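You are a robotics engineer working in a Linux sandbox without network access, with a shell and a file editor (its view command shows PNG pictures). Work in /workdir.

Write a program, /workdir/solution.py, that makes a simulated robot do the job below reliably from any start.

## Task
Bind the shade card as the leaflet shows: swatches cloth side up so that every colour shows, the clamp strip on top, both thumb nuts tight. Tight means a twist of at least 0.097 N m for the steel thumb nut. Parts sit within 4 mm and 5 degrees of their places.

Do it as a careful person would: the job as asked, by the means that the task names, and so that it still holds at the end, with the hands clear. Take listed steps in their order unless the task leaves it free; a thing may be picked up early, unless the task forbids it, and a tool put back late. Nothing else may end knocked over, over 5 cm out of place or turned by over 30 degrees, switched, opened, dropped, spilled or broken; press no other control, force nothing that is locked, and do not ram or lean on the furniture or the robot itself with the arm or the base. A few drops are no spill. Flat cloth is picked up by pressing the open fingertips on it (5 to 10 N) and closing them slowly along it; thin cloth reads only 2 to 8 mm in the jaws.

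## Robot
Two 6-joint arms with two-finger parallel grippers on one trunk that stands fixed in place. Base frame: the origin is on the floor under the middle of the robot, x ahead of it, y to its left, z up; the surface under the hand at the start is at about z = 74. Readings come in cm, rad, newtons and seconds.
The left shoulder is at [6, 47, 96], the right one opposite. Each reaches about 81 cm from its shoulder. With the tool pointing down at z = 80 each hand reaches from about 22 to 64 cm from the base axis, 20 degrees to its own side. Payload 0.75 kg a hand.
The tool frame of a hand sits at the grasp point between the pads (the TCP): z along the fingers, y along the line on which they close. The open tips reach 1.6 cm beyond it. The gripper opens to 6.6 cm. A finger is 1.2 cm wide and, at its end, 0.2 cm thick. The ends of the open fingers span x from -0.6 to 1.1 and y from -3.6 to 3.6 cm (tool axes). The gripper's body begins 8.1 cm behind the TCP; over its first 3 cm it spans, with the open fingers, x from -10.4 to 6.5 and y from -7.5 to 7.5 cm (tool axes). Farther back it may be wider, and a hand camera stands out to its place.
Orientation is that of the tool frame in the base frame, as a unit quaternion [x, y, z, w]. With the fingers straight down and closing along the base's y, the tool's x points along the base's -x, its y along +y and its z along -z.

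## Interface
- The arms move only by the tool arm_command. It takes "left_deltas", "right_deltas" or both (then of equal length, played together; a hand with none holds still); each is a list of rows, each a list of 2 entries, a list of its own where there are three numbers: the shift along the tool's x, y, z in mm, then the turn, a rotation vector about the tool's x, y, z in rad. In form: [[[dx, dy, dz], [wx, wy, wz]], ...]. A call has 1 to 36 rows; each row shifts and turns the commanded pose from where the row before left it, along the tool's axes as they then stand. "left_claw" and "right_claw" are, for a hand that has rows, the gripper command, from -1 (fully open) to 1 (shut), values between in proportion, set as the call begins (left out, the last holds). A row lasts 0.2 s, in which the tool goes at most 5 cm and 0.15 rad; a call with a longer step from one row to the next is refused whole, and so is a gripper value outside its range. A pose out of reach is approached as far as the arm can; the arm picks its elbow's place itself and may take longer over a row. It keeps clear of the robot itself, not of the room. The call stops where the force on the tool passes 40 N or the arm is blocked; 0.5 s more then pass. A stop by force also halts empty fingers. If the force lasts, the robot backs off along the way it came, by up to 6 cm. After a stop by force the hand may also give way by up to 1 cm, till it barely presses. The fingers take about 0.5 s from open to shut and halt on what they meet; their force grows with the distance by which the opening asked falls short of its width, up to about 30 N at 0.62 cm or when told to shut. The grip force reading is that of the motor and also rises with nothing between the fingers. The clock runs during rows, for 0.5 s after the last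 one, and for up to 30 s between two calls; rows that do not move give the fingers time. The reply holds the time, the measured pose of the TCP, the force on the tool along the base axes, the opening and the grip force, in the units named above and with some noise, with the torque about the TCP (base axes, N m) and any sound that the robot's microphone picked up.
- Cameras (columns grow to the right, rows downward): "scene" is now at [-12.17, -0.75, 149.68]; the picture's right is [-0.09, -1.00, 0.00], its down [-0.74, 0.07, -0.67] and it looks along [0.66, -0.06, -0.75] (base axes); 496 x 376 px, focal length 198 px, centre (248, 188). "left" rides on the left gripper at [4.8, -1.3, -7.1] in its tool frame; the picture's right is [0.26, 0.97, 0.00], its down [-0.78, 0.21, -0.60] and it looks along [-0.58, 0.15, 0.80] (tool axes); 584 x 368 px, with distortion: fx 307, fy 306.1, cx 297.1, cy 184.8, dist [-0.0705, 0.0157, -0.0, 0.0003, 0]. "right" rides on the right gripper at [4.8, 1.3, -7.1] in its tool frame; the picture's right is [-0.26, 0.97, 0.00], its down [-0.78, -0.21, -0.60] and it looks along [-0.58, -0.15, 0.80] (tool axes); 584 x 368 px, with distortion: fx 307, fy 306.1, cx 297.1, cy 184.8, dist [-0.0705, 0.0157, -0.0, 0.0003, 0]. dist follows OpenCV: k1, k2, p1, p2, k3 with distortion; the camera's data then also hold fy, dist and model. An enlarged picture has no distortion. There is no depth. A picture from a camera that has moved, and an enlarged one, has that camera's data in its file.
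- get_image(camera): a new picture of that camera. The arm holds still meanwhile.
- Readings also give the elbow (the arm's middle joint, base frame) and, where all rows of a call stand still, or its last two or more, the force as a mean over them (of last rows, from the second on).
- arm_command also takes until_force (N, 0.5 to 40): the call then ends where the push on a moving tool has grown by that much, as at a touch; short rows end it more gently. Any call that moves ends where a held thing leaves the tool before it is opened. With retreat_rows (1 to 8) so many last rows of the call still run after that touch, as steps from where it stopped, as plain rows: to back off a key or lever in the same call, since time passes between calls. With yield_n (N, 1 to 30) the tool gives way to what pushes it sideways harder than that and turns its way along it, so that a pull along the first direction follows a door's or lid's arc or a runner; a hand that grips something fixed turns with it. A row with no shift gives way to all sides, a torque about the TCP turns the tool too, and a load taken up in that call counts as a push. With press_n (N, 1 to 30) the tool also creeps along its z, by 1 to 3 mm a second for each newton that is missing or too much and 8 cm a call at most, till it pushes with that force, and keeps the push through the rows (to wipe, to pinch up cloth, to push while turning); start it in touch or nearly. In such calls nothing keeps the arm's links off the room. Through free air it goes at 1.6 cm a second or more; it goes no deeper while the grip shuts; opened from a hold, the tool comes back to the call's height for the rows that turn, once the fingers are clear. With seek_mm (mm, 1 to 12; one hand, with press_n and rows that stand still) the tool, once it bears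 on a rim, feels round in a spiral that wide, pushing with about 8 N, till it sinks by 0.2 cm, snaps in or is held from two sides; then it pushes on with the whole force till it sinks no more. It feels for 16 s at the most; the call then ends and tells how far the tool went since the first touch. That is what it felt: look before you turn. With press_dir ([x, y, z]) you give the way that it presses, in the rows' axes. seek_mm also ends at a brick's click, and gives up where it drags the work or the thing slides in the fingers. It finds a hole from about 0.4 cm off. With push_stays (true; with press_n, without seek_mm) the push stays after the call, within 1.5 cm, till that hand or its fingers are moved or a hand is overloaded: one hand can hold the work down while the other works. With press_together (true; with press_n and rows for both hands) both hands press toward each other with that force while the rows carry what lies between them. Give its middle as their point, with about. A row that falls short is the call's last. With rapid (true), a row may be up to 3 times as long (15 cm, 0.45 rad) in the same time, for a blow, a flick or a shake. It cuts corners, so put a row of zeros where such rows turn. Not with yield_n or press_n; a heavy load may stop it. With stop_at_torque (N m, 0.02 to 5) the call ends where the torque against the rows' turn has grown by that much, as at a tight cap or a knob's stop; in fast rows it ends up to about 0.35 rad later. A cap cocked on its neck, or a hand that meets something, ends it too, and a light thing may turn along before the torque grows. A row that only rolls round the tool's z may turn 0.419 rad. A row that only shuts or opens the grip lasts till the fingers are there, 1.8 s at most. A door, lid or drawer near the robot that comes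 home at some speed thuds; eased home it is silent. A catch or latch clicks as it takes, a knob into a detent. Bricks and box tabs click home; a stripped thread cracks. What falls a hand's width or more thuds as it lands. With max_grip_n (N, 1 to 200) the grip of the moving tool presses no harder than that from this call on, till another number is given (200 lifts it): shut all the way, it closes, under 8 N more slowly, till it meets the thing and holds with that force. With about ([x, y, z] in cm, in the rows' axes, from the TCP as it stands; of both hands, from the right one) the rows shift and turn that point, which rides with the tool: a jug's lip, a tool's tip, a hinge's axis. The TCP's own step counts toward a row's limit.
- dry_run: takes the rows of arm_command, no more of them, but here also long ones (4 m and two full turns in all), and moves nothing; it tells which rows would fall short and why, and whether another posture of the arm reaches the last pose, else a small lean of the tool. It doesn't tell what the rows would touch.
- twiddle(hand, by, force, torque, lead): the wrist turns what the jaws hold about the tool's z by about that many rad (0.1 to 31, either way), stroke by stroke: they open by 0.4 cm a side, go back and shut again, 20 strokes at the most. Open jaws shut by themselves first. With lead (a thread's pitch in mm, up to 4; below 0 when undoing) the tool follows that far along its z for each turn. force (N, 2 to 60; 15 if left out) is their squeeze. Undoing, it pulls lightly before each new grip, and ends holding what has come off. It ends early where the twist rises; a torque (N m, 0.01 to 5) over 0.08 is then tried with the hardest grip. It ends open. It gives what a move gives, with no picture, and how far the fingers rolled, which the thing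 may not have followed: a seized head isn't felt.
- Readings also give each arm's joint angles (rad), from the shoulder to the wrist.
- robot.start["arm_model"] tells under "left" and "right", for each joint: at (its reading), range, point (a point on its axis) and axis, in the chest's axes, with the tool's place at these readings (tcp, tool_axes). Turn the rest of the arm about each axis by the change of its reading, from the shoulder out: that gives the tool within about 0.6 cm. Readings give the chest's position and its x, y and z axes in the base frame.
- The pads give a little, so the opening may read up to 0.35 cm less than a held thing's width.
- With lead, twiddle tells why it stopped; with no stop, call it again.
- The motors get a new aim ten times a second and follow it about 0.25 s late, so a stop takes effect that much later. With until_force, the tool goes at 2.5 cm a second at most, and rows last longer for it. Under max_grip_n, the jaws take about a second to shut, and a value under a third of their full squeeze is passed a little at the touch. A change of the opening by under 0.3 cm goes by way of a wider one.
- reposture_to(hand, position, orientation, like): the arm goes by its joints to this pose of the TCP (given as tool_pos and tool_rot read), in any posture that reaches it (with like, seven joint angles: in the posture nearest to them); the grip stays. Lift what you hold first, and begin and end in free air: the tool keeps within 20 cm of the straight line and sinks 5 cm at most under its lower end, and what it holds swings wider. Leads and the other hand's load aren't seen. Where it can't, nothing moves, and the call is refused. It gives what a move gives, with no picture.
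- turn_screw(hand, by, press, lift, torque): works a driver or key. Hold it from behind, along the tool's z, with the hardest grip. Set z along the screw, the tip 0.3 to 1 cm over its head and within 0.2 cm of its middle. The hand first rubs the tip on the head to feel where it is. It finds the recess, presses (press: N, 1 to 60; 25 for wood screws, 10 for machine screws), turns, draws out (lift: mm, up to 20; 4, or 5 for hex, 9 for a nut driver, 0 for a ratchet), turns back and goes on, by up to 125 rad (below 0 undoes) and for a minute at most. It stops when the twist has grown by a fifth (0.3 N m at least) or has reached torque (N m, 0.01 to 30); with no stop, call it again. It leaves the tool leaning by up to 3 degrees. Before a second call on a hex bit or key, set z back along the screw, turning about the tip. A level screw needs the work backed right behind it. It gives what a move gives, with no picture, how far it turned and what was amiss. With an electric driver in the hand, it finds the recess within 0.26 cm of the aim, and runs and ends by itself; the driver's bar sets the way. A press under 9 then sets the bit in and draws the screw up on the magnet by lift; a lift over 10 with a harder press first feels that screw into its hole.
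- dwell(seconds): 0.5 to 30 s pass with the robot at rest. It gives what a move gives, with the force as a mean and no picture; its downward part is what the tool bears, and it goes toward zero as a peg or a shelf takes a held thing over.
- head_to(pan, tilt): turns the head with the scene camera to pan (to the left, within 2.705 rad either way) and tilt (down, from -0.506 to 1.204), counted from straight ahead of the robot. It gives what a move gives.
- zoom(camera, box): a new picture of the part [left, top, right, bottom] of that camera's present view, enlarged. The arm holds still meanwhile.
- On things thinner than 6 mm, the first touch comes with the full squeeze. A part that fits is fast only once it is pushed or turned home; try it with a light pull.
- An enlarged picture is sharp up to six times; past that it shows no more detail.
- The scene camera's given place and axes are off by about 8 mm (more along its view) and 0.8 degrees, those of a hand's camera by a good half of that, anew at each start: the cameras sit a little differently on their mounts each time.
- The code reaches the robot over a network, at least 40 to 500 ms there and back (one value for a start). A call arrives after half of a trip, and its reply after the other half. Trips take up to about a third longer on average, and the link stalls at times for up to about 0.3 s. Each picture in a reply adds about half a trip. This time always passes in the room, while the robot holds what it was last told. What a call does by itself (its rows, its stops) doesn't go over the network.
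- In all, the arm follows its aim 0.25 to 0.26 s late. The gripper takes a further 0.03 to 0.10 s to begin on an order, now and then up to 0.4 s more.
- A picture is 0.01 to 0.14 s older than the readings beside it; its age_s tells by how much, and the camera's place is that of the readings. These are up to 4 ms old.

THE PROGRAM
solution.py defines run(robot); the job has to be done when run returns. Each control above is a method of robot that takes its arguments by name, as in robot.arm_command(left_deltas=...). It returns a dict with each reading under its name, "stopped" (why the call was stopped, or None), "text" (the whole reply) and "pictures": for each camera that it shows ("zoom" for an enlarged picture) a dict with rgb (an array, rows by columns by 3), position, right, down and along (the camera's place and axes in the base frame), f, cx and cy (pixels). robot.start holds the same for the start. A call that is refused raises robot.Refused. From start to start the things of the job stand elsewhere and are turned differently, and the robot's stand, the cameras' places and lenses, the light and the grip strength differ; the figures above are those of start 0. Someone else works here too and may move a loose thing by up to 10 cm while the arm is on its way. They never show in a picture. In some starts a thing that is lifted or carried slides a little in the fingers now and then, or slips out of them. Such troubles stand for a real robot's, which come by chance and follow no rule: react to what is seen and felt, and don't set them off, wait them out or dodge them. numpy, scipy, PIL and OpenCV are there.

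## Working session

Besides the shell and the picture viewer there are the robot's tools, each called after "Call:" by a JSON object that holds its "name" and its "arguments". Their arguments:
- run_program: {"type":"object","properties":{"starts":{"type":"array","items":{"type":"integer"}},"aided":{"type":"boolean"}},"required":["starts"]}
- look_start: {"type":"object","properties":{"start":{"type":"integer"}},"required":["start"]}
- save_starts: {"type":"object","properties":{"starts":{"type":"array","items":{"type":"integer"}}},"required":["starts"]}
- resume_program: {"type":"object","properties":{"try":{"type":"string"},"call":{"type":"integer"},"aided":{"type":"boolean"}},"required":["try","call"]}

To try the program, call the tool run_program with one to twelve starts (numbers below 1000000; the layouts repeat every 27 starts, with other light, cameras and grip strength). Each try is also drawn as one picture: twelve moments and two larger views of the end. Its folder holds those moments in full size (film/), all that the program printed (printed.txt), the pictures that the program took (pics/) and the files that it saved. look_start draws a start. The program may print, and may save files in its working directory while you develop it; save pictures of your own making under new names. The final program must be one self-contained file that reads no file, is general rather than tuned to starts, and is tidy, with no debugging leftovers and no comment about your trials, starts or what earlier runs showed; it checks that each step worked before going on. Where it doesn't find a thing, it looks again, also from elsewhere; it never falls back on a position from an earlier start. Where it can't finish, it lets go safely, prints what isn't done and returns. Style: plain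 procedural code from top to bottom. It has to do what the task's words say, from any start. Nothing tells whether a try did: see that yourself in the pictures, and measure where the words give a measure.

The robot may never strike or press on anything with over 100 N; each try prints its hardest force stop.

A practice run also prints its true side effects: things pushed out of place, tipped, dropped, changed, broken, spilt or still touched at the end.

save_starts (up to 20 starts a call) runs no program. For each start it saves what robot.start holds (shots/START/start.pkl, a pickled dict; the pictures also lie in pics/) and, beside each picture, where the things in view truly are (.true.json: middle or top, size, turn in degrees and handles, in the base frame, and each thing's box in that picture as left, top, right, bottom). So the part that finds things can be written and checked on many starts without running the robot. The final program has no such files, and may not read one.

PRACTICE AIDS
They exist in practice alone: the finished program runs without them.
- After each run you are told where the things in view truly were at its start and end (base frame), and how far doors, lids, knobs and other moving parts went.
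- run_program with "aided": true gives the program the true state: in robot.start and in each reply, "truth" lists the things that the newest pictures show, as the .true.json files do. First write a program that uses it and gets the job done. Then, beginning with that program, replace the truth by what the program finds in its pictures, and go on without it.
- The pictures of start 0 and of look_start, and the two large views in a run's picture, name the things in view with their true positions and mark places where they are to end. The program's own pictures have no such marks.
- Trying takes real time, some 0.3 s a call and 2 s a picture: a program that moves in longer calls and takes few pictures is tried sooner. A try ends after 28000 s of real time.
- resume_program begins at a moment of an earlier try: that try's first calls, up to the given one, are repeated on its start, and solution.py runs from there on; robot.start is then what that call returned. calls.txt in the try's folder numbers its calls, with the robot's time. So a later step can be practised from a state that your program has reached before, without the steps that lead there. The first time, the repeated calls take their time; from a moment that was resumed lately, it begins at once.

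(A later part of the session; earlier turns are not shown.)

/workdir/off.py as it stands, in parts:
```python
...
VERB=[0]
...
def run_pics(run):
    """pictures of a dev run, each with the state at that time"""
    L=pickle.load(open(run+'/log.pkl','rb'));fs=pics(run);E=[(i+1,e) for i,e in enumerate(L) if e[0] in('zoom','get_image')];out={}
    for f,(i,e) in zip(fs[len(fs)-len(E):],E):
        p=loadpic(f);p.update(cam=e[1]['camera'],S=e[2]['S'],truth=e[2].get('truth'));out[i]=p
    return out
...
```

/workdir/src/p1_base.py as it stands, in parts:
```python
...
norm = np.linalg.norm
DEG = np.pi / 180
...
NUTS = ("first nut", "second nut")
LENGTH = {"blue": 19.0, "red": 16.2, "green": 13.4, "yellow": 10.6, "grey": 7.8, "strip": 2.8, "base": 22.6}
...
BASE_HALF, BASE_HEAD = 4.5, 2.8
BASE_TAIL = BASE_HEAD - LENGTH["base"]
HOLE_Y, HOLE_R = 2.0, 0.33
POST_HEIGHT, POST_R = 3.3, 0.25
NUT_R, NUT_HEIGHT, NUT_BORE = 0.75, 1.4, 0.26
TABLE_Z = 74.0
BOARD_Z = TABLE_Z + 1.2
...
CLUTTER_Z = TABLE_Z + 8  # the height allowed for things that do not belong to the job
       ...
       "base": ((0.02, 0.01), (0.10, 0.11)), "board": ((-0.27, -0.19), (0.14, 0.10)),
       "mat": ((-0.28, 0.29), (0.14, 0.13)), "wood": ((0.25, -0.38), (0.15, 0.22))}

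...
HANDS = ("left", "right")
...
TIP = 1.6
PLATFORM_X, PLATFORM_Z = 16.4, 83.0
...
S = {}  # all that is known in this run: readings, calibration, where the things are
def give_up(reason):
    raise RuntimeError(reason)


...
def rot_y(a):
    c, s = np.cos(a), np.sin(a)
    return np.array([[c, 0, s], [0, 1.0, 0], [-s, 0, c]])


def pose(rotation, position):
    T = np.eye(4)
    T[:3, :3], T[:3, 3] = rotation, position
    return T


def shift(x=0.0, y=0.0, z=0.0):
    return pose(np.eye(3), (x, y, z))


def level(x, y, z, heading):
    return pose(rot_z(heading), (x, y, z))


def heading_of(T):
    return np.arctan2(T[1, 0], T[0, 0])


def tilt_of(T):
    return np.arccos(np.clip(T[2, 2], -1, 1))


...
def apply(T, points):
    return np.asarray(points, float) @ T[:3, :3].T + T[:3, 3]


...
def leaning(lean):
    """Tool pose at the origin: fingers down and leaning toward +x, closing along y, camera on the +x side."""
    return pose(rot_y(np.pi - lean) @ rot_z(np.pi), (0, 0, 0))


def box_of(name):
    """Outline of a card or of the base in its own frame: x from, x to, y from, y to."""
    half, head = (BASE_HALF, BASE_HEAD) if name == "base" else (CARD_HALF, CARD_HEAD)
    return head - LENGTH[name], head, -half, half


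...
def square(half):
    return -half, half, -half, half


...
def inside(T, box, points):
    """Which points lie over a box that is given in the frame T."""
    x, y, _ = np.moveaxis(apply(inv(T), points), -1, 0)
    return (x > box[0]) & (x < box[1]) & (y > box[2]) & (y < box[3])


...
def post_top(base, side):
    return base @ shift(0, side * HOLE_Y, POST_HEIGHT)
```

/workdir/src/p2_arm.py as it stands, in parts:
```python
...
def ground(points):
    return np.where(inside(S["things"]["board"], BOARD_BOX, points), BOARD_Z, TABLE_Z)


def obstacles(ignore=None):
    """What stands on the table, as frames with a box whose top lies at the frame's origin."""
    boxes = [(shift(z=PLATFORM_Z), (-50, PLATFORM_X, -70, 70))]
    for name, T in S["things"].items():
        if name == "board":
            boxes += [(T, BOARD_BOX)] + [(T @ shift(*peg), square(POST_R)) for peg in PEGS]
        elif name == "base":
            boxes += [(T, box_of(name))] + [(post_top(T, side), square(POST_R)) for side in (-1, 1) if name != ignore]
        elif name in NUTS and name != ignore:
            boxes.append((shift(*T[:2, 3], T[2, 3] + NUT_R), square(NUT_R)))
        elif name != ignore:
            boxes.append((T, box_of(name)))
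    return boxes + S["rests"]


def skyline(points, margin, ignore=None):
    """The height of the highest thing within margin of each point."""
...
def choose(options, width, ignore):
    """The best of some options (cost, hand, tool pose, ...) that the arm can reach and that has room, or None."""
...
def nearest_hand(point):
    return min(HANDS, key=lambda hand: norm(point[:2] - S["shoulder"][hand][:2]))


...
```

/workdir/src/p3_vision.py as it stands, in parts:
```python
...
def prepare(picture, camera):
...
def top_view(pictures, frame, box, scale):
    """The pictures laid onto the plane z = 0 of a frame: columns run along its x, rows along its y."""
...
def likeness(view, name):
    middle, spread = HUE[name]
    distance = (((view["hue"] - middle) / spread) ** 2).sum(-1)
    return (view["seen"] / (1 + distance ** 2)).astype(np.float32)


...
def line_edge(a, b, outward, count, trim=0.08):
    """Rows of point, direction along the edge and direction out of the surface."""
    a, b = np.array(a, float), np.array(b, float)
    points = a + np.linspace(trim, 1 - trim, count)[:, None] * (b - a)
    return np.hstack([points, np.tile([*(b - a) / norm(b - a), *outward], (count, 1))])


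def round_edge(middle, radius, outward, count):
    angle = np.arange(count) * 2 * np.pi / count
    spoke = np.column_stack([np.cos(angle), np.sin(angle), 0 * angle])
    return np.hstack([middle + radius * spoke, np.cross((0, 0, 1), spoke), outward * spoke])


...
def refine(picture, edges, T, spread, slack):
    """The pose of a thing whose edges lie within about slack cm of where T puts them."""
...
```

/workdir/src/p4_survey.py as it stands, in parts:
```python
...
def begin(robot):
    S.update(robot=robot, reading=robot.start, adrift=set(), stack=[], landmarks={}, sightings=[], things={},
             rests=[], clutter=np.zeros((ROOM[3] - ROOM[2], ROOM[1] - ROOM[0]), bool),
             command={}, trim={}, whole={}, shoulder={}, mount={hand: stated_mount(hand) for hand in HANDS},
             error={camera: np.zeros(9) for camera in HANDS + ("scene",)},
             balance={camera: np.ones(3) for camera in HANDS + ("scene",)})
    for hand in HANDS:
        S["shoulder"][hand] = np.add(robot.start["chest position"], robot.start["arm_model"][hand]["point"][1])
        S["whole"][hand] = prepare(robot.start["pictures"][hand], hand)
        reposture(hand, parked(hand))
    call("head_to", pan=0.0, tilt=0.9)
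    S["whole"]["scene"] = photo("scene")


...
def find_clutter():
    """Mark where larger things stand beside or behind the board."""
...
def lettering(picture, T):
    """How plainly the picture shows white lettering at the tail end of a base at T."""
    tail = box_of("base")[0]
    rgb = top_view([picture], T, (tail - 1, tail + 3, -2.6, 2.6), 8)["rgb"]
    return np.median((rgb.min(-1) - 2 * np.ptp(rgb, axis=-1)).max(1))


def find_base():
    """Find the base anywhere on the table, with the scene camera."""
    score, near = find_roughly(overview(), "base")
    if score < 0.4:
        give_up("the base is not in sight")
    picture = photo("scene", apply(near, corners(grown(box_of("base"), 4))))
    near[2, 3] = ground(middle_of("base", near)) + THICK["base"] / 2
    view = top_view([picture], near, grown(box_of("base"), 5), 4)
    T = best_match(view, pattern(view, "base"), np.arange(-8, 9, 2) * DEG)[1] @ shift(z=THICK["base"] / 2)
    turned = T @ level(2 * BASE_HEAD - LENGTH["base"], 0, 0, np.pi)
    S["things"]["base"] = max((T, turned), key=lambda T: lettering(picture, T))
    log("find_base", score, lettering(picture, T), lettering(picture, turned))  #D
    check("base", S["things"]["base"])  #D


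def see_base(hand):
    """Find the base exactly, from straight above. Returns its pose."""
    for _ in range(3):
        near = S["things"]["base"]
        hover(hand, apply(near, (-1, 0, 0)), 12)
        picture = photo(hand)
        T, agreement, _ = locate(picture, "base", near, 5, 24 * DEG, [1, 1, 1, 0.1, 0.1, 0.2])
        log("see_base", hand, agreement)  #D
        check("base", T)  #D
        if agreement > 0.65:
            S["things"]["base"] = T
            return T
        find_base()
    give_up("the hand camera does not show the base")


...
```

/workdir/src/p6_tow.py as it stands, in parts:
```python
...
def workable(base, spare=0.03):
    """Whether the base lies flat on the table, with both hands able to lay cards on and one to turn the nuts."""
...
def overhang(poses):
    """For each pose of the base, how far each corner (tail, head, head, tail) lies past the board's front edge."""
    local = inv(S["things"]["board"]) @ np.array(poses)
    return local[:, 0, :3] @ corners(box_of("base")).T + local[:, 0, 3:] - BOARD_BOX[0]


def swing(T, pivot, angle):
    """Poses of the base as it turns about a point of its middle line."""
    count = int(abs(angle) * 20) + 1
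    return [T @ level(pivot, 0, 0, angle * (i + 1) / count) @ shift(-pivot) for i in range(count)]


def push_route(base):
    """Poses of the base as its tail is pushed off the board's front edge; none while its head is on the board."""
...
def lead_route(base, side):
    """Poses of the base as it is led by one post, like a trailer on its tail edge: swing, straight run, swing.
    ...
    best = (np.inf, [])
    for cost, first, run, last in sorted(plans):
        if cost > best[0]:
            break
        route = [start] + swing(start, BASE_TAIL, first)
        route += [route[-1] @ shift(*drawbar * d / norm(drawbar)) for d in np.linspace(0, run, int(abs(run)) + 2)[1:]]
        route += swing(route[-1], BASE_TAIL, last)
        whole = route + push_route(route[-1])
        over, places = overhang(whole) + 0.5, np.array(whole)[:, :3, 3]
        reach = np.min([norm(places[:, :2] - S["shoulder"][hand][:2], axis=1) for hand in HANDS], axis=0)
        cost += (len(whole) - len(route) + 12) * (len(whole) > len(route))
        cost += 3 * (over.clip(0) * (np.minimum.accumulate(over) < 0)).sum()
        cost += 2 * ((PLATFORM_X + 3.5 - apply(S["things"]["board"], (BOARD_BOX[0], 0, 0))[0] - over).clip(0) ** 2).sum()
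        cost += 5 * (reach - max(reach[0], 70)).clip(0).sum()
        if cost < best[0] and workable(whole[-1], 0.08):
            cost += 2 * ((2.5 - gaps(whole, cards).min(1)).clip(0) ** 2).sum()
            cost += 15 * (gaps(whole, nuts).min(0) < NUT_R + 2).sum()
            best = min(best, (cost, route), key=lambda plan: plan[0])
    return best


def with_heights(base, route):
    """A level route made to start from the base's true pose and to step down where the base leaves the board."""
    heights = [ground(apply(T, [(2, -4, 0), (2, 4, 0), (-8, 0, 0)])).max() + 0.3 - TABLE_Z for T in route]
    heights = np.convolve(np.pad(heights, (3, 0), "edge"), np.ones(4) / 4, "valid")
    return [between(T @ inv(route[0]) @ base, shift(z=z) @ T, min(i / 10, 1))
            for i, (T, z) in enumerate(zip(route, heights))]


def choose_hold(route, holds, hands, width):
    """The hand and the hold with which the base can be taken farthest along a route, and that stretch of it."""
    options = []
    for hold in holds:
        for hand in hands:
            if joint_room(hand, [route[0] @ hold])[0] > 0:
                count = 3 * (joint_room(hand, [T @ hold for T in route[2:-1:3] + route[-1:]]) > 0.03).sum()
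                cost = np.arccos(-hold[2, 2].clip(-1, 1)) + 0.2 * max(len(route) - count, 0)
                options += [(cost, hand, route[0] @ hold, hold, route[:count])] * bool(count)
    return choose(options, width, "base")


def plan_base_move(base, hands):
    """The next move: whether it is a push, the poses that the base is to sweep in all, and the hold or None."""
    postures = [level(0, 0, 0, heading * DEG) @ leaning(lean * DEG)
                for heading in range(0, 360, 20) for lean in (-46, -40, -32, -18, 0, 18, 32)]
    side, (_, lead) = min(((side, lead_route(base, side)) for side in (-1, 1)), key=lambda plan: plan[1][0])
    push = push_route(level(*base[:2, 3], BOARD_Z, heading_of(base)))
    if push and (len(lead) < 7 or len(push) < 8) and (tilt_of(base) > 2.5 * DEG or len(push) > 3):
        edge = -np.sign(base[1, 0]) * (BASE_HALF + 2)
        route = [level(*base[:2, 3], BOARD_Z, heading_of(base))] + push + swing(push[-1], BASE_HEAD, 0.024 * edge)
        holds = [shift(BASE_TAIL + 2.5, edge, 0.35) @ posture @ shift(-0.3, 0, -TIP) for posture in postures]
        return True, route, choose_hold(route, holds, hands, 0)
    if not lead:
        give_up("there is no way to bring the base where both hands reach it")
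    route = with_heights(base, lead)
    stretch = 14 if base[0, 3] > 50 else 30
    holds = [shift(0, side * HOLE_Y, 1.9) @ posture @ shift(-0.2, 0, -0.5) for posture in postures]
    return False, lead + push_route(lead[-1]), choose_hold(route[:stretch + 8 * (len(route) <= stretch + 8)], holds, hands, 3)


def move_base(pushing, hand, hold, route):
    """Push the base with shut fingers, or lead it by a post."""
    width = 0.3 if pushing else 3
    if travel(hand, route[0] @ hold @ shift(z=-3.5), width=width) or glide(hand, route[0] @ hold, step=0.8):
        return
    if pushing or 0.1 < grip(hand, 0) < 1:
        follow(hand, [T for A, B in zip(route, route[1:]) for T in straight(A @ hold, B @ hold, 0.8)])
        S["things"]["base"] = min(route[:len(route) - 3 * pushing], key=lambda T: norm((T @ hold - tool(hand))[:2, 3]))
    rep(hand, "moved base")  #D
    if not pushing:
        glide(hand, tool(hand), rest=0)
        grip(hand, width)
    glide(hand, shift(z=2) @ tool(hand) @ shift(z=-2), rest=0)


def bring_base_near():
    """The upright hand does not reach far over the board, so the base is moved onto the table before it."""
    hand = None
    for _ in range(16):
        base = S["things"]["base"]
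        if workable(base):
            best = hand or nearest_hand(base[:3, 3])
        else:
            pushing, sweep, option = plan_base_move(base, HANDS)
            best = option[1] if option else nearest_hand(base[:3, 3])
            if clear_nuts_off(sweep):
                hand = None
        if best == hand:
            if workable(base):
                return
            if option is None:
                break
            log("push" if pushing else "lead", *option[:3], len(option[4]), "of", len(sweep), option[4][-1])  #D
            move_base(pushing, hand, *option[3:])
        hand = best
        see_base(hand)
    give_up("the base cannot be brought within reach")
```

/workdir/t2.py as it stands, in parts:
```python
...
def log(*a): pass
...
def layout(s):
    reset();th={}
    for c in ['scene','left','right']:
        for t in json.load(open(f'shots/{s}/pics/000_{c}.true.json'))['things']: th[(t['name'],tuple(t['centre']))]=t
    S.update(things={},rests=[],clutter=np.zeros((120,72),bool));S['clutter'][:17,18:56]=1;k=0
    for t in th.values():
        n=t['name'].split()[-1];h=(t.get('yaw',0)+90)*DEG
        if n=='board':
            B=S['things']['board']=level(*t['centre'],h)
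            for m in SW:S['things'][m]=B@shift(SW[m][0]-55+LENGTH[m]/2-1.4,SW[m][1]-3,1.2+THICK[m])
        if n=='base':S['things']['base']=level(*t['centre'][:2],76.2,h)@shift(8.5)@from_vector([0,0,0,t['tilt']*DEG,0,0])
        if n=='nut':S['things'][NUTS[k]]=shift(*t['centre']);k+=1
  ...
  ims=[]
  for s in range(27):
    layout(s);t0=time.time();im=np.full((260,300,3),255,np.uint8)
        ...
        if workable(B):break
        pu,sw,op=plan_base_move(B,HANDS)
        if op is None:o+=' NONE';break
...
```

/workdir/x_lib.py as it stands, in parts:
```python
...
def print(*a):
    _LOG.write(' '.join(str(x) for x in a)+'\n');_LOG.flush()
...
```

View /workdir/m.png

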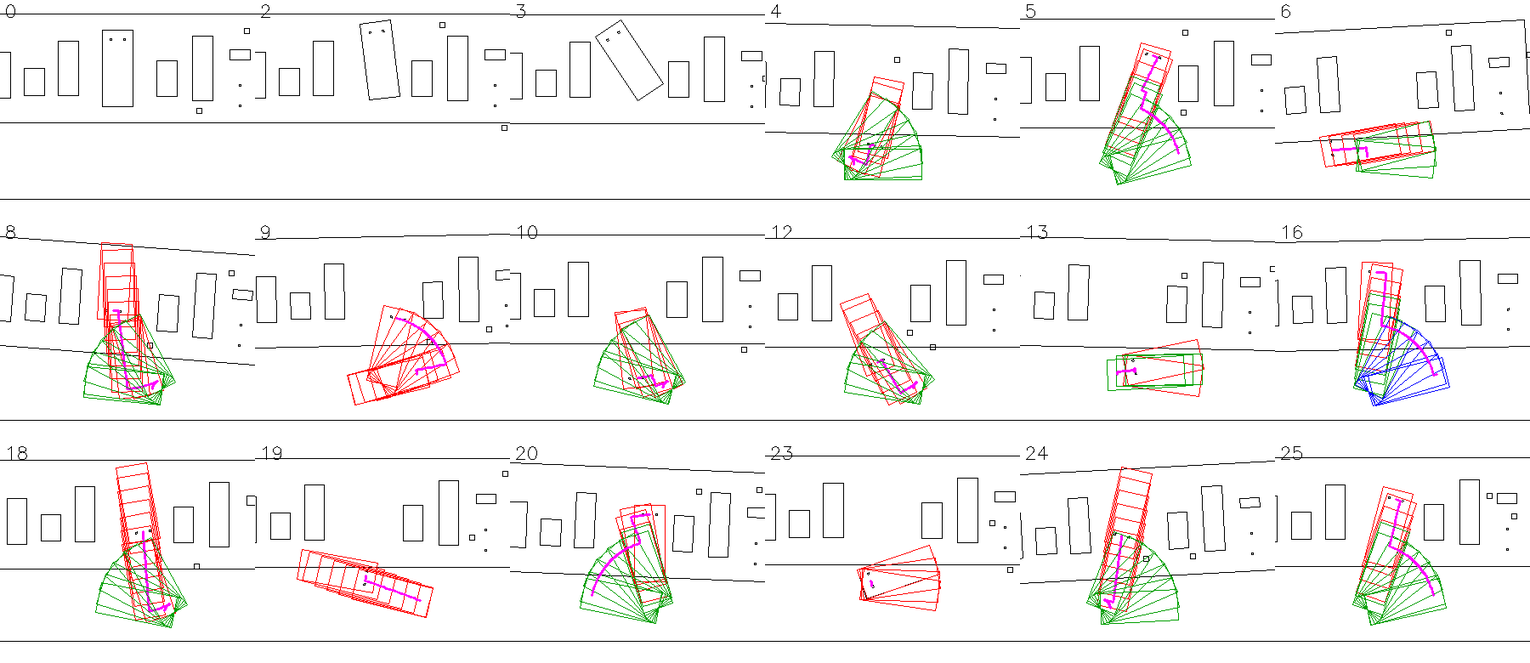

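```bash
cd /workdir && python - <<'E'
import pickle
d=pickle.load(open('shots/0/start.pkl','rb'));print(d['arm_model']['left']['range'])
p='/workdir/src/p6_tow.py';s=open(p).read()
s=s.replace('''over, places = overhang(whole) + 0.5, np.array(whole)[:, :3, 3]''','''over, places = overhang(whole) + 0.5, np.array(whole) @ (0, side * HOLE_Y, 0, 1)''')
s=s.replace('cost += 5 * (reach - max(reach[0], 70)).clip(0).sum()','cost += ((reach - 72).clip(0) ** 2).sum() / 2')
a=s.index('def plan_base_move');b=s.index('def move_base')
s=s[:a]+'''def plan_base_move(base):
    """The next move: whether it is a push, the poses that the base is to sweep in all, and the hold or None."""
    postures = [level(0, 0, 0, heading * DEG) @ leaning(lean * DEG) for lean in (-53, -47, -41, -32, -18, 0, 18, 32)
                for heading in range(0, 360, 10 if lean < -40 else 20)]
    leads = sorted(((*lead_route(base, side), side) for side in (-1, 1)), key=lambda lead: lead[0])
    start = level(*base[:2, 3], BOARD_Z, heading_of(base))
    push = push_route(start)
    if push and (len(leads[0][1]) < 8 or len(push) < 8) and (tilt_of(base) > 2.5 * DEG or len(push) > 3):
        edge = -np.sign(base[1, 0]) * (BASE_HALF + 2)
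        route = [start] + push + swing(push[-1], BASE_HEAD, 0.024 * edge)
        holds = [shift(BASE_TAIL + 2.5, edge, 0.35) @ posture @ shift(-0.3, 0, -TIP) for posture in postures]
        return True, route, choose_hold(route, holds, 0)
    for _, lead, side in leads:
        if lead:
            stretch = 14 if base[0, 3] > 50 else 30
            route = with_heights(base, lead if len(lead) <= stretch + 8 else lead[:stretch])
            holds = [shift(0, side * HOLE_Y, 2) @ posture @ shift(-0.2, 0, -0.5) for posture in postures]
            option = choose_hold(route, holds, 3)
            if option:
                return False, lead + push_route(lead[-1]), option
    return False, [], None


'''+s[b:]
s=s.replace('def choose_hold(route, holds, hands, width)','def choose_hold(route, holds, width)').replace('for hand in hands:','for hand in HANDS:').replace('plan_base_move(base, HANDS)','plan_base_move(base)')
open(p,'w').write(s)
E
sed -i 's/plan_base_move(B,HANDS)/plan_base_move(B)/; s/for s in range(27)/for s in (0,2,3,15)/; s/mont(\[ims\[i\] for i in.*/mont(ims,"m.png",4,1)/' t2.py; python t2.py
```

```text
[[-3.05433, 3.05433], [-1.81514, 1.22173], [0.0, 0.0], [0.03491, 3.10669], [-3.05433, 3.05433], [-1.8326, 2.19911], [-3.05433, 3.05433]]
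0: left c3.0 n3 right c0.9 n14 left c0.6 n14 left c0.3 n23 [ 29.95 -10.06] -77 t0.9
2: left c0.9 n14 right c0.6 n14 left c0.3 n24 [30.06 11.49] 76 t2.1
3: left c0.9 n14 right c1.2 n12 left c0.6 n14 left c0.3 n20 [30.03  8.65] 100 t6.1
15: left c3.0 n3 right c0.9 n14 left c0.6 n14 left c0.3 n23 [ 29.95 -10.06] -77 t2.2
```

View /workdir/m.png

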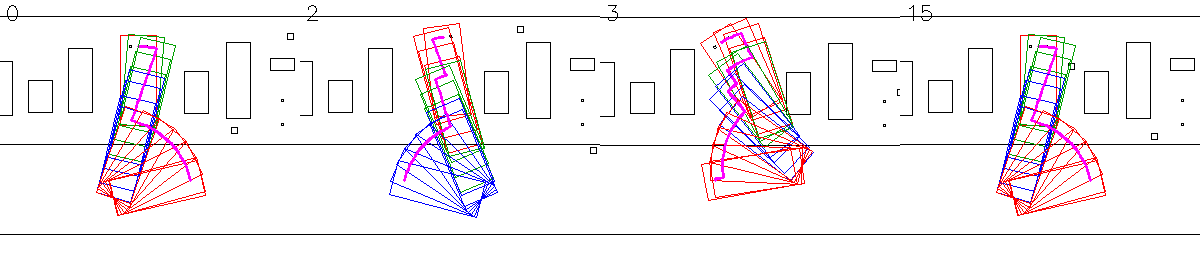

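```bash
cd /workdir && python - <<'E'
p='/workdir/src/p6_tow.py';s=open(p).read()
a=s.index('    for _, lead, side in leads:');b=s.index('def move_base')
s=s[:a]+'''    best = (np.inf, [], None)
    for cost, lead, side in leads:
        if cost < best[0]:
            stretch = 14 if base[0, 3] > 50 else 30
            route = with_heights(base, lead if len(lead) <= stretch + 8 else lead[:stretch])
            holds = [shift(0, side * HOLE_Y, 2) @ posture @ shift(-0.2, 0, -0.5) for posture in postures]
            option = choose_hold(route, holds, 3)
            if option:
                best = min(best, (cost + 10 * option[0], lead + push_route(lead[-1]), option), key=lambda b: b[0])
    return False, best[1], best[2]


'''+s[b:]
s=s.replace('''                options += [(cost, hand, route[0]''','''                cost += 0.6 * (hand != S["base seen by"])
                options += [(cost, hand, route[0]''')
s=s[:s.index('def bring_base_near')]+'''def bring_base_near():
    """The upright hand does not reach far over the board, so the base is moved onto the table before it."""
    for _ in range(20):
        base, hand = S["things"]["base"], S["base seen by"]
        if workable(base) and hand:
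            return
        pushing, sweep, option = (False, [], None) if workable(base) else plan_base_move(base)
        if option is None and hand:
            break
        if option is None or option[1] != hand:
            if not clear_nuts_off(sweep):
                see_base(option[1] if option else nearest_hand(base[:3, 3]))
        elif not clear_nuts_off(sweep):
            log("push" if pushing else "lead", *option[:3], len(option[4]), "of", len(sweep), option[4][-1])  #D
            move_base(pushing, hand, *option[3:])
            see_base(hand)
    give_up("the base cannot be brought within reach")

'''
open(p,'w').write(s)
p='/workdir/src/p4_survey.py';s=open(p).read()
s=s.replace('''            S["things"]["base"] = T
''','''            S["things"]["base"], S["base seen by"] = T, hand
''').replace('''    log("find_base"''','''    S["base seen by"] = None
    log("find_base"''').replace('''    tail = box_of("base")[0]
    rgb = top_view([picture], T, (tail - 1, tail + 3,''','''    rgb = top_view([picture], T, (BASE_TAIL - 1, BASE_TAIL + 3,''').replace('2 * BASE_HEAD - LENGTH["base"]','BASE_HEAD + BASE_TAIL')
open(p,'w').write(s)
E
sed -i "s/S.update(things={},/S['base seen by']=None;S.update(things={},/" t2.py
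cat > src/p5_nutvision.py <<'E'
# ---------------------------------------------------------------- finding the nuts

def steel_spots(pictures):
    """Places where the pictures show a colourless blob of a nut's size, as (score, point), the likeliest first."""
    spots = []
    ring = cv2.circle(np.zeros((29, 29), np.uint8), (14, 14), 13, 1, 1)
    for picture in pictures:
        view = top_view([picture], shift(z=BOARD_Z + 1), (PLATFORM_X + 3, 76, -56, 56), 6)
        rgb = (0.9 * view["rgb"]).clip(8, 255).astype(np.uint8)
        odd = norm(np.log(rgb / cv2.medianBlur(rgb, 31)), axis=2)
        steel = cv2.blur(likeness(view, "steel") * (odd / 0.2).clip(0, 1).astype(np.float32), (6, 6))
        score = (steel - 0.6 * cv2.dilate(steel, ring)) * cv2.erode(view["seen"].astype(np.uint8), np.ones((13, 13)))
        for at in zip(*np.nonzero((score > 0.08) & (score == cv2.dilate(score, np.ones((15, 15)))))):
            point, eye = np.array([view["x"][at], view["y"][at], BOARD_Z + 1]), picture["pose"][:3, 3]
            on_things = skyline(point, 0.3, NUTS) > BOARD_Z + 0.3 or inside(S["things"]["base"], box_of("base"), point)
            for side in (-1, 1):
                thread = apply(post_top(S["things"]["base"], side), (0, 0, -0.6))
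                on_things |= norm(np.cross(thread - eye, point - eye)) < 1.2 * norm(point - eye)
            point += (point - eye) * (ground(point) - BOARD_Z) / (point - eye)[2]
            spots.append((score[at] * (0.2 if on_things else 1), point))
    return sorted(spots, key=lambda spot: -spot[0])


def face_edges():
    """The rim and the bore of a nut's upper face."""
    top = (0, 0, NUT_HEIGHT / 2)
    return [round_edge(top, NUT_FACE, 1, 48), round_edge(top, NUT_BORE, -1, 16)]


def barrel_edges():
    """The ribs of a nut that lies with its x up, and the upper arcs of its two ends."""
    half = NUT_HEIGHT / 2
    ribs = [line_edge((x, y, -half), (x, y, half), (0, 1, 0), 6, 0.15)
            for x, y, *_ in round_edge((0, 0, 0), NUT_R, 1, 36) if x > -0.01]
    ends = [round_edge((0, 0, z), NUT_R, 1, 48) for z in (-half, half)]
    return [np.vstack(ribs)] + [end[end[:, 0] > 0.4] for end in ends]


def outline_match(picture, T, groups, radius):
    """Slide a shape level, to where the picture's edges run along all groups of its edges. Returns score and pose."""
    frame, eye = shift(*T[:3, 3]) @ shift(z=NUT_R), picture["pose"][:3, 3]
    view = top_view([picture], frame, square(radius + 1), 24)
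    soft = cv2.GaussianBlur(np.log(view["rgb"] + 12), (0, 0), 0.8)
    slope = cv2.Sobel(soft, -1, 1, 0, scale=1 / 8) + 1j * cv2.Sobel(soft, -1, 0, 1, scale=1 / 8)
    field = (slope ** 2).sum(2) / ((abs(slope) ** 2).sum(2) + 0.04 ** 2)
    field *= cv2.erode(view["seen"].astype(np.uint8), np.ones((9, 9)))
    scores = []
    for edges in groups:
        rays = [apply(T, edges[:, :3] + k * edges[:, 3:6]) - eye for k in (0, 0.01)]
        at, on = ((eye + ray * (frame[2, 3] - eye[2]) / ray[:, 2:] - frame[:3, 3]) @ (24, 24j, 0) for ray in rays)
        kernel = np.zeros((81, 81), complex)
        np.add.at(kernel, tuple((part + 40.5).astype(int).clip(0, 80) for part in (at.imag, at.real)),
                  -np.exp(2j * np.angle(on - at)) / len(at))
        scores.append(sum(cv2.filter2D(part(field).astype(np.float32), -1, part(kernel).astype(np.float32),
                                       borderType=cv2.BORDER_CONSTANT) for part in (np.real, np.imag)))
    score = (np.min(scores, axis=0) + np.mean(scores, axis=0)) / 2
    score *= (cv2.blur(likeness(view, "steel"), (24, 24)) / 0.3).clip(0.3, 1)
    at = np.unravel_index(score.argmax(), score.shape)
    return score[at], shift(view["x"][at], view["y"][at]) @ T


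def refine_nut(picture, T, spread, slack):
    """The pose of a nut from its upper face, and the share of that face's edges that agree."""
    return refine(picture, np.vstack(face_edges()), T, spread, slack)[:2]


def locate_nut(picture, point, radius):
    """The pose of a nut that stands or lies within radius of a point, or None."""
    floor = skyline(point, -0.5, NUTS)
    floor = floor if floor < CLUTTER_Z else TABLE_Z
    standing = shift(*point[:2], floor + NUT_HEIGHT / 2)
    score, T = outline_match(picture, standing, face_edges(), radius)
    T, agreement = refine_nut(picture, T, [1, 1, 1, 0.01, 0.01, 0.001], 0.12)
    log("nut standing", score, agreement, T)  #D
    if score > 0.4 and agreement > 0.6:
        return T

    def lying(place, heading):
        return level(*place[:2], floor + NUT_R, heading) @ pose(rot_y(-np.pi / 2), (0, 0, 0))

    headings = np.arange(0, 180, 15) * DEG
    for reach in (radius, 0.6):
        matches = [(*outline_match(picture, lying(point, h), barrel_edges(), reach), h) for h in headings]
        score, T, heading = max(matches, key=lambda match: match[0])
        point, headings = T[:3, 3], heading + np.arange(-12, 13, 4) * DEG
        floor = min(floor, skyline(point, -0.1, NUTS))
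    log("nut lying", score, T[:3, 3], heading / DEG)  #D
    return T if score > 0.33 else None

E
python - <<'E'
p='/workdir/src/p1_base.py';s=open(p).read()
s=s.replace('NUT_R, NUT_HEIGHT, NUT_BORE = 0.75, 1.4, 0.26','NUT_R, NUT_FACE, NUT_BORE, NUT_HEIGHT = 0.75, 0.72, 0.27, 1.4').replace('''(0.15, 0.22))}''','''(0.15, 0.22)),
       "steel": ((0.0, 0.0), (0.13, 0.12))}''')
open(p,'w').write(s)
p='/workdir/src/p2_arm.py';s=open(p).read()
s=s.replace('ignore=None','ignore=()').replace('name != ignore','name not in ignore')
open(p,'w').write(s)
p='/workdir/src/p6_tow.py';s=open(p).read()
s=s.replace('choose(options, width, "base")','choose(options, width, ["base"])')
open(p,'w').write(s)
E
cat > t4.py <<'E'
from off import *
VERB[0]=1
for s in(2,6,17,21):
    P=run_pics(f'runs/010_start{s}');at(P[31]);st=dict(S);tiles=[prepare(P[i],'scene') for i in(31,32)]
    t=[t for t in P[31]['truth']+P[32]['truth'] if t['name'].endswith('base')][0];B=S['things']['base']=level(*t['centre'][:2],76.2,(t['yaw']+90)*DEG)@shift(8.5);S['things']['board'][2,3]=75.2
    S['whole']={'scene':prepare(P[4],'scene')};find_clutter();cl=S['clutter']
    print(s,[t['centre'] for t in P[32]['truth'] if t['name'].endswith('nut')]);t0=time.time()
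    print('  scene',[(round(float(a),2),p[:2].round(1).tolist()) for a,p in steel_spots(tiles)[:6]],time.time()-t0)
    print('  hand',[(round(float(a),2),p[:2].round(1).tolist()) for a,p in steel_spots([prepare(P[i],'right') for i in P if P[i]['cam']=='right' and i<31])[:9]])
    for i in P:
        if i>32:
            p=at(P[i]);S['things']['board'][2,3]=75.2;c=min([np.array(t['centre']) for t in P[32]['truth'] if t['name'].endswith('nut')],key=lambda c:norm(c-p['pose'][:3,3]));locate_nut(p,c,2)
    if s==6:
        for r in cl[::4]:print(''.join('#' if c else '.' for c in r[::2]))
E
python t4.py
```

```text
2 [[37.5, -35.7, 74.7], [67.8, -17.4, 75.9]]
  scene [(0.94, [37.4, -35.7]), (0.66, [67.4, -17.3]), (0.39, [38.6, -44.5]), (0.34, [73.1, -19.5]), (0.31, [72.1, 21.0]), (0.29, [72.1, 4.4])] 0.1723477840423584
  hand [(0.76, [67.2, -16.8]), (0.47, [67.4, -17.0]), (0.42, [75.4, -23.5]), (0.41, [67.6, -17.2]), (0.41, [71.8, -45.3]), (0.36, [51.2, -44.3]), (0.34, [66.6, -43.3]), (0.32, [54.0, -43.5]), (0.31, [60.0, -43.3])]
nut standing 0.26 0.34 [ 37.17 -35.66  74.41] h0 t0
nut lying 0.76 [ 36.86 -35.68  74.75] 0.00
nut standing 0.97 0.98 [ 67.   -17.44  76.62] h-0 t0
nut standing 0.96 0.95 [ 67.03 -17.35  76.4 ] h-0 t0
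6 [[59.1, -37.2, 74.7], [65.6, -13.5, 75.9]]
  scene [(0.89, [58.7, -37.3]), (0.67, [52.1, 55.7]), (0.33, [65.4, -13.7]), (0.3, [72.8, -16.3]), (0.22, [65.2, 23.7]), (0.22, [22.1, 45.1])] 0.11768150329589844
  hand [(0.78, [65.6, -13.2]), (0.71, [57.7, -36.5]), (0.7, [58.7, -37.3]), (0.68, [57.7, -35.8]), (0.65, [65.7, -13.3]), (0.38, [72.9, -16.3]), (0.38, [70.9, -44.3]), (0.36, [52.0, -43.4]), (0.36, [45.9, -43.8])]
nut standing 0.24 0.36 [ 58.62 -36.34  72.62] h0 t0
nut lying 0.77 [ 58.71 -37.26  74.75] 98.00
nut standing 0.30 0.31 [ 60.24 -36.95  72.31] h0 t0
nut lying 0.67 [ 58.58 -37.26  74.75] 98.00
nut standing 0.97 0.97 [ 65.14 -13.73  76.51] h0 t0
nut standing 0.96 1.00 [ 65.13 -13.68  76.31] h0 t0
##........##########################
##........##########################
##........##########################
##........#######################...
##.........................#####....
##.........................#####....
............................#####...
.............................#######
..............................######
...............................#####
...............................#####
............................########
............................########
............................########
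............................########
............................########
............................########
............................########
............................########
............................########
............................########
.........................###########
.........................###.......#
....................................
....................................
....................................
....................................
....................................
###.................................
###.........########................
17 [[49.1, -38.1, 75.9], [57.8, -10.1, 75.9]]
  scene [(0.87, [49.7, -38.7]), (0.56, [58.4, -10.2]), (0.4, [39.2, -45.1]), (0.37, [72.9, 30.5]), (0.33, [21.8, 2.5]), (0.32, [21.9, -2.5])] 0.11700725555419922
  hand [(0.76, [58.4, -10.0]), (0.7, [58.7, -10.0]), (0.64, [58.4, -9.7]), (0.63, [58.6, -10.0]), (0.61, [49.7, -38.8]), (0.58, [49.9, -38.3]), (0.56, [49.7, -38.3]), (0.38, [48.7, 22.7]), (0.38, [73.8, -10.7])]
nut standing 0.97 0.98 [ 48.97 -38.22  76.38] h-0 t0
nut standing 0.97 0.98 [ 58.28 -10.47  76.53] h-0 t0
nut standing 0.97 0.98 [ 58.26 -10.44  76.29] h-0 t0
nut standing 0.99 1.00 [ 57.88 -10.51  76.21] h0 t0
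21 [[50.2, -34.0, 75.9], [36.7, -32.1, 74.7]]
  scene [(0.85, [37.7, -32.5]), (0.84, [51.1, -34.3]), (0.49, [21.9, 2.7]), (0.48, [74.5, -10.2]), (0.39, [39.7, -44.7]), (0.34, [22.1, -2.2])] 0.12562203407287598
  hand [(0.71, [51.1, -34.2]), (0.65, [50.6, -34.0]), (0.64, [50.9, -34.5]), (0.59, [50.7, -34.2]), (0.44, [72.5, -45.3]), (0.42, [76.3, -23.9]), (0.41, [50.0, -45.8]), (0.37, [71.4, -24.8]), (0.36, [52.4, -45.0])]
nut standing 0.00 0.00 [ 33.7 -35.1  74.7] h0 t0
nut lying 0.00 [ 32.1  -36.7   74.75] -12.00
nut standing 0.98 1.00 [ 36.8  -32.38  75.14] h0 t0
```

```bash
cd /workdir && ls && wc -l src/*.py
```

```text
armerr.pkl
armerr.py
armfit.py
build.py
cols.py
ctl.py
dev.py
dl.py
e1.py
e2.py
e3.py
e4.py
e5.py
f1.py
f2.py
f3.py
f4.py
fing.pkl
fing.py
fric.py
fric2.py
g1.py
g2.py
m.png
mont.py
off.py
pics
runs
shots
solution.py
src
start0
t1.py
t2.py
t3.py
t4.py
tl.py
v0.py
x_lib.py
  155 src/p1_base.py
  275 src/p2_arm.py
  325 src/p3_vision.py
  167 src/p4_survey.py
   89 src/p5_nutvision.py
  181 src/p6_tow.py
 1192 total
```

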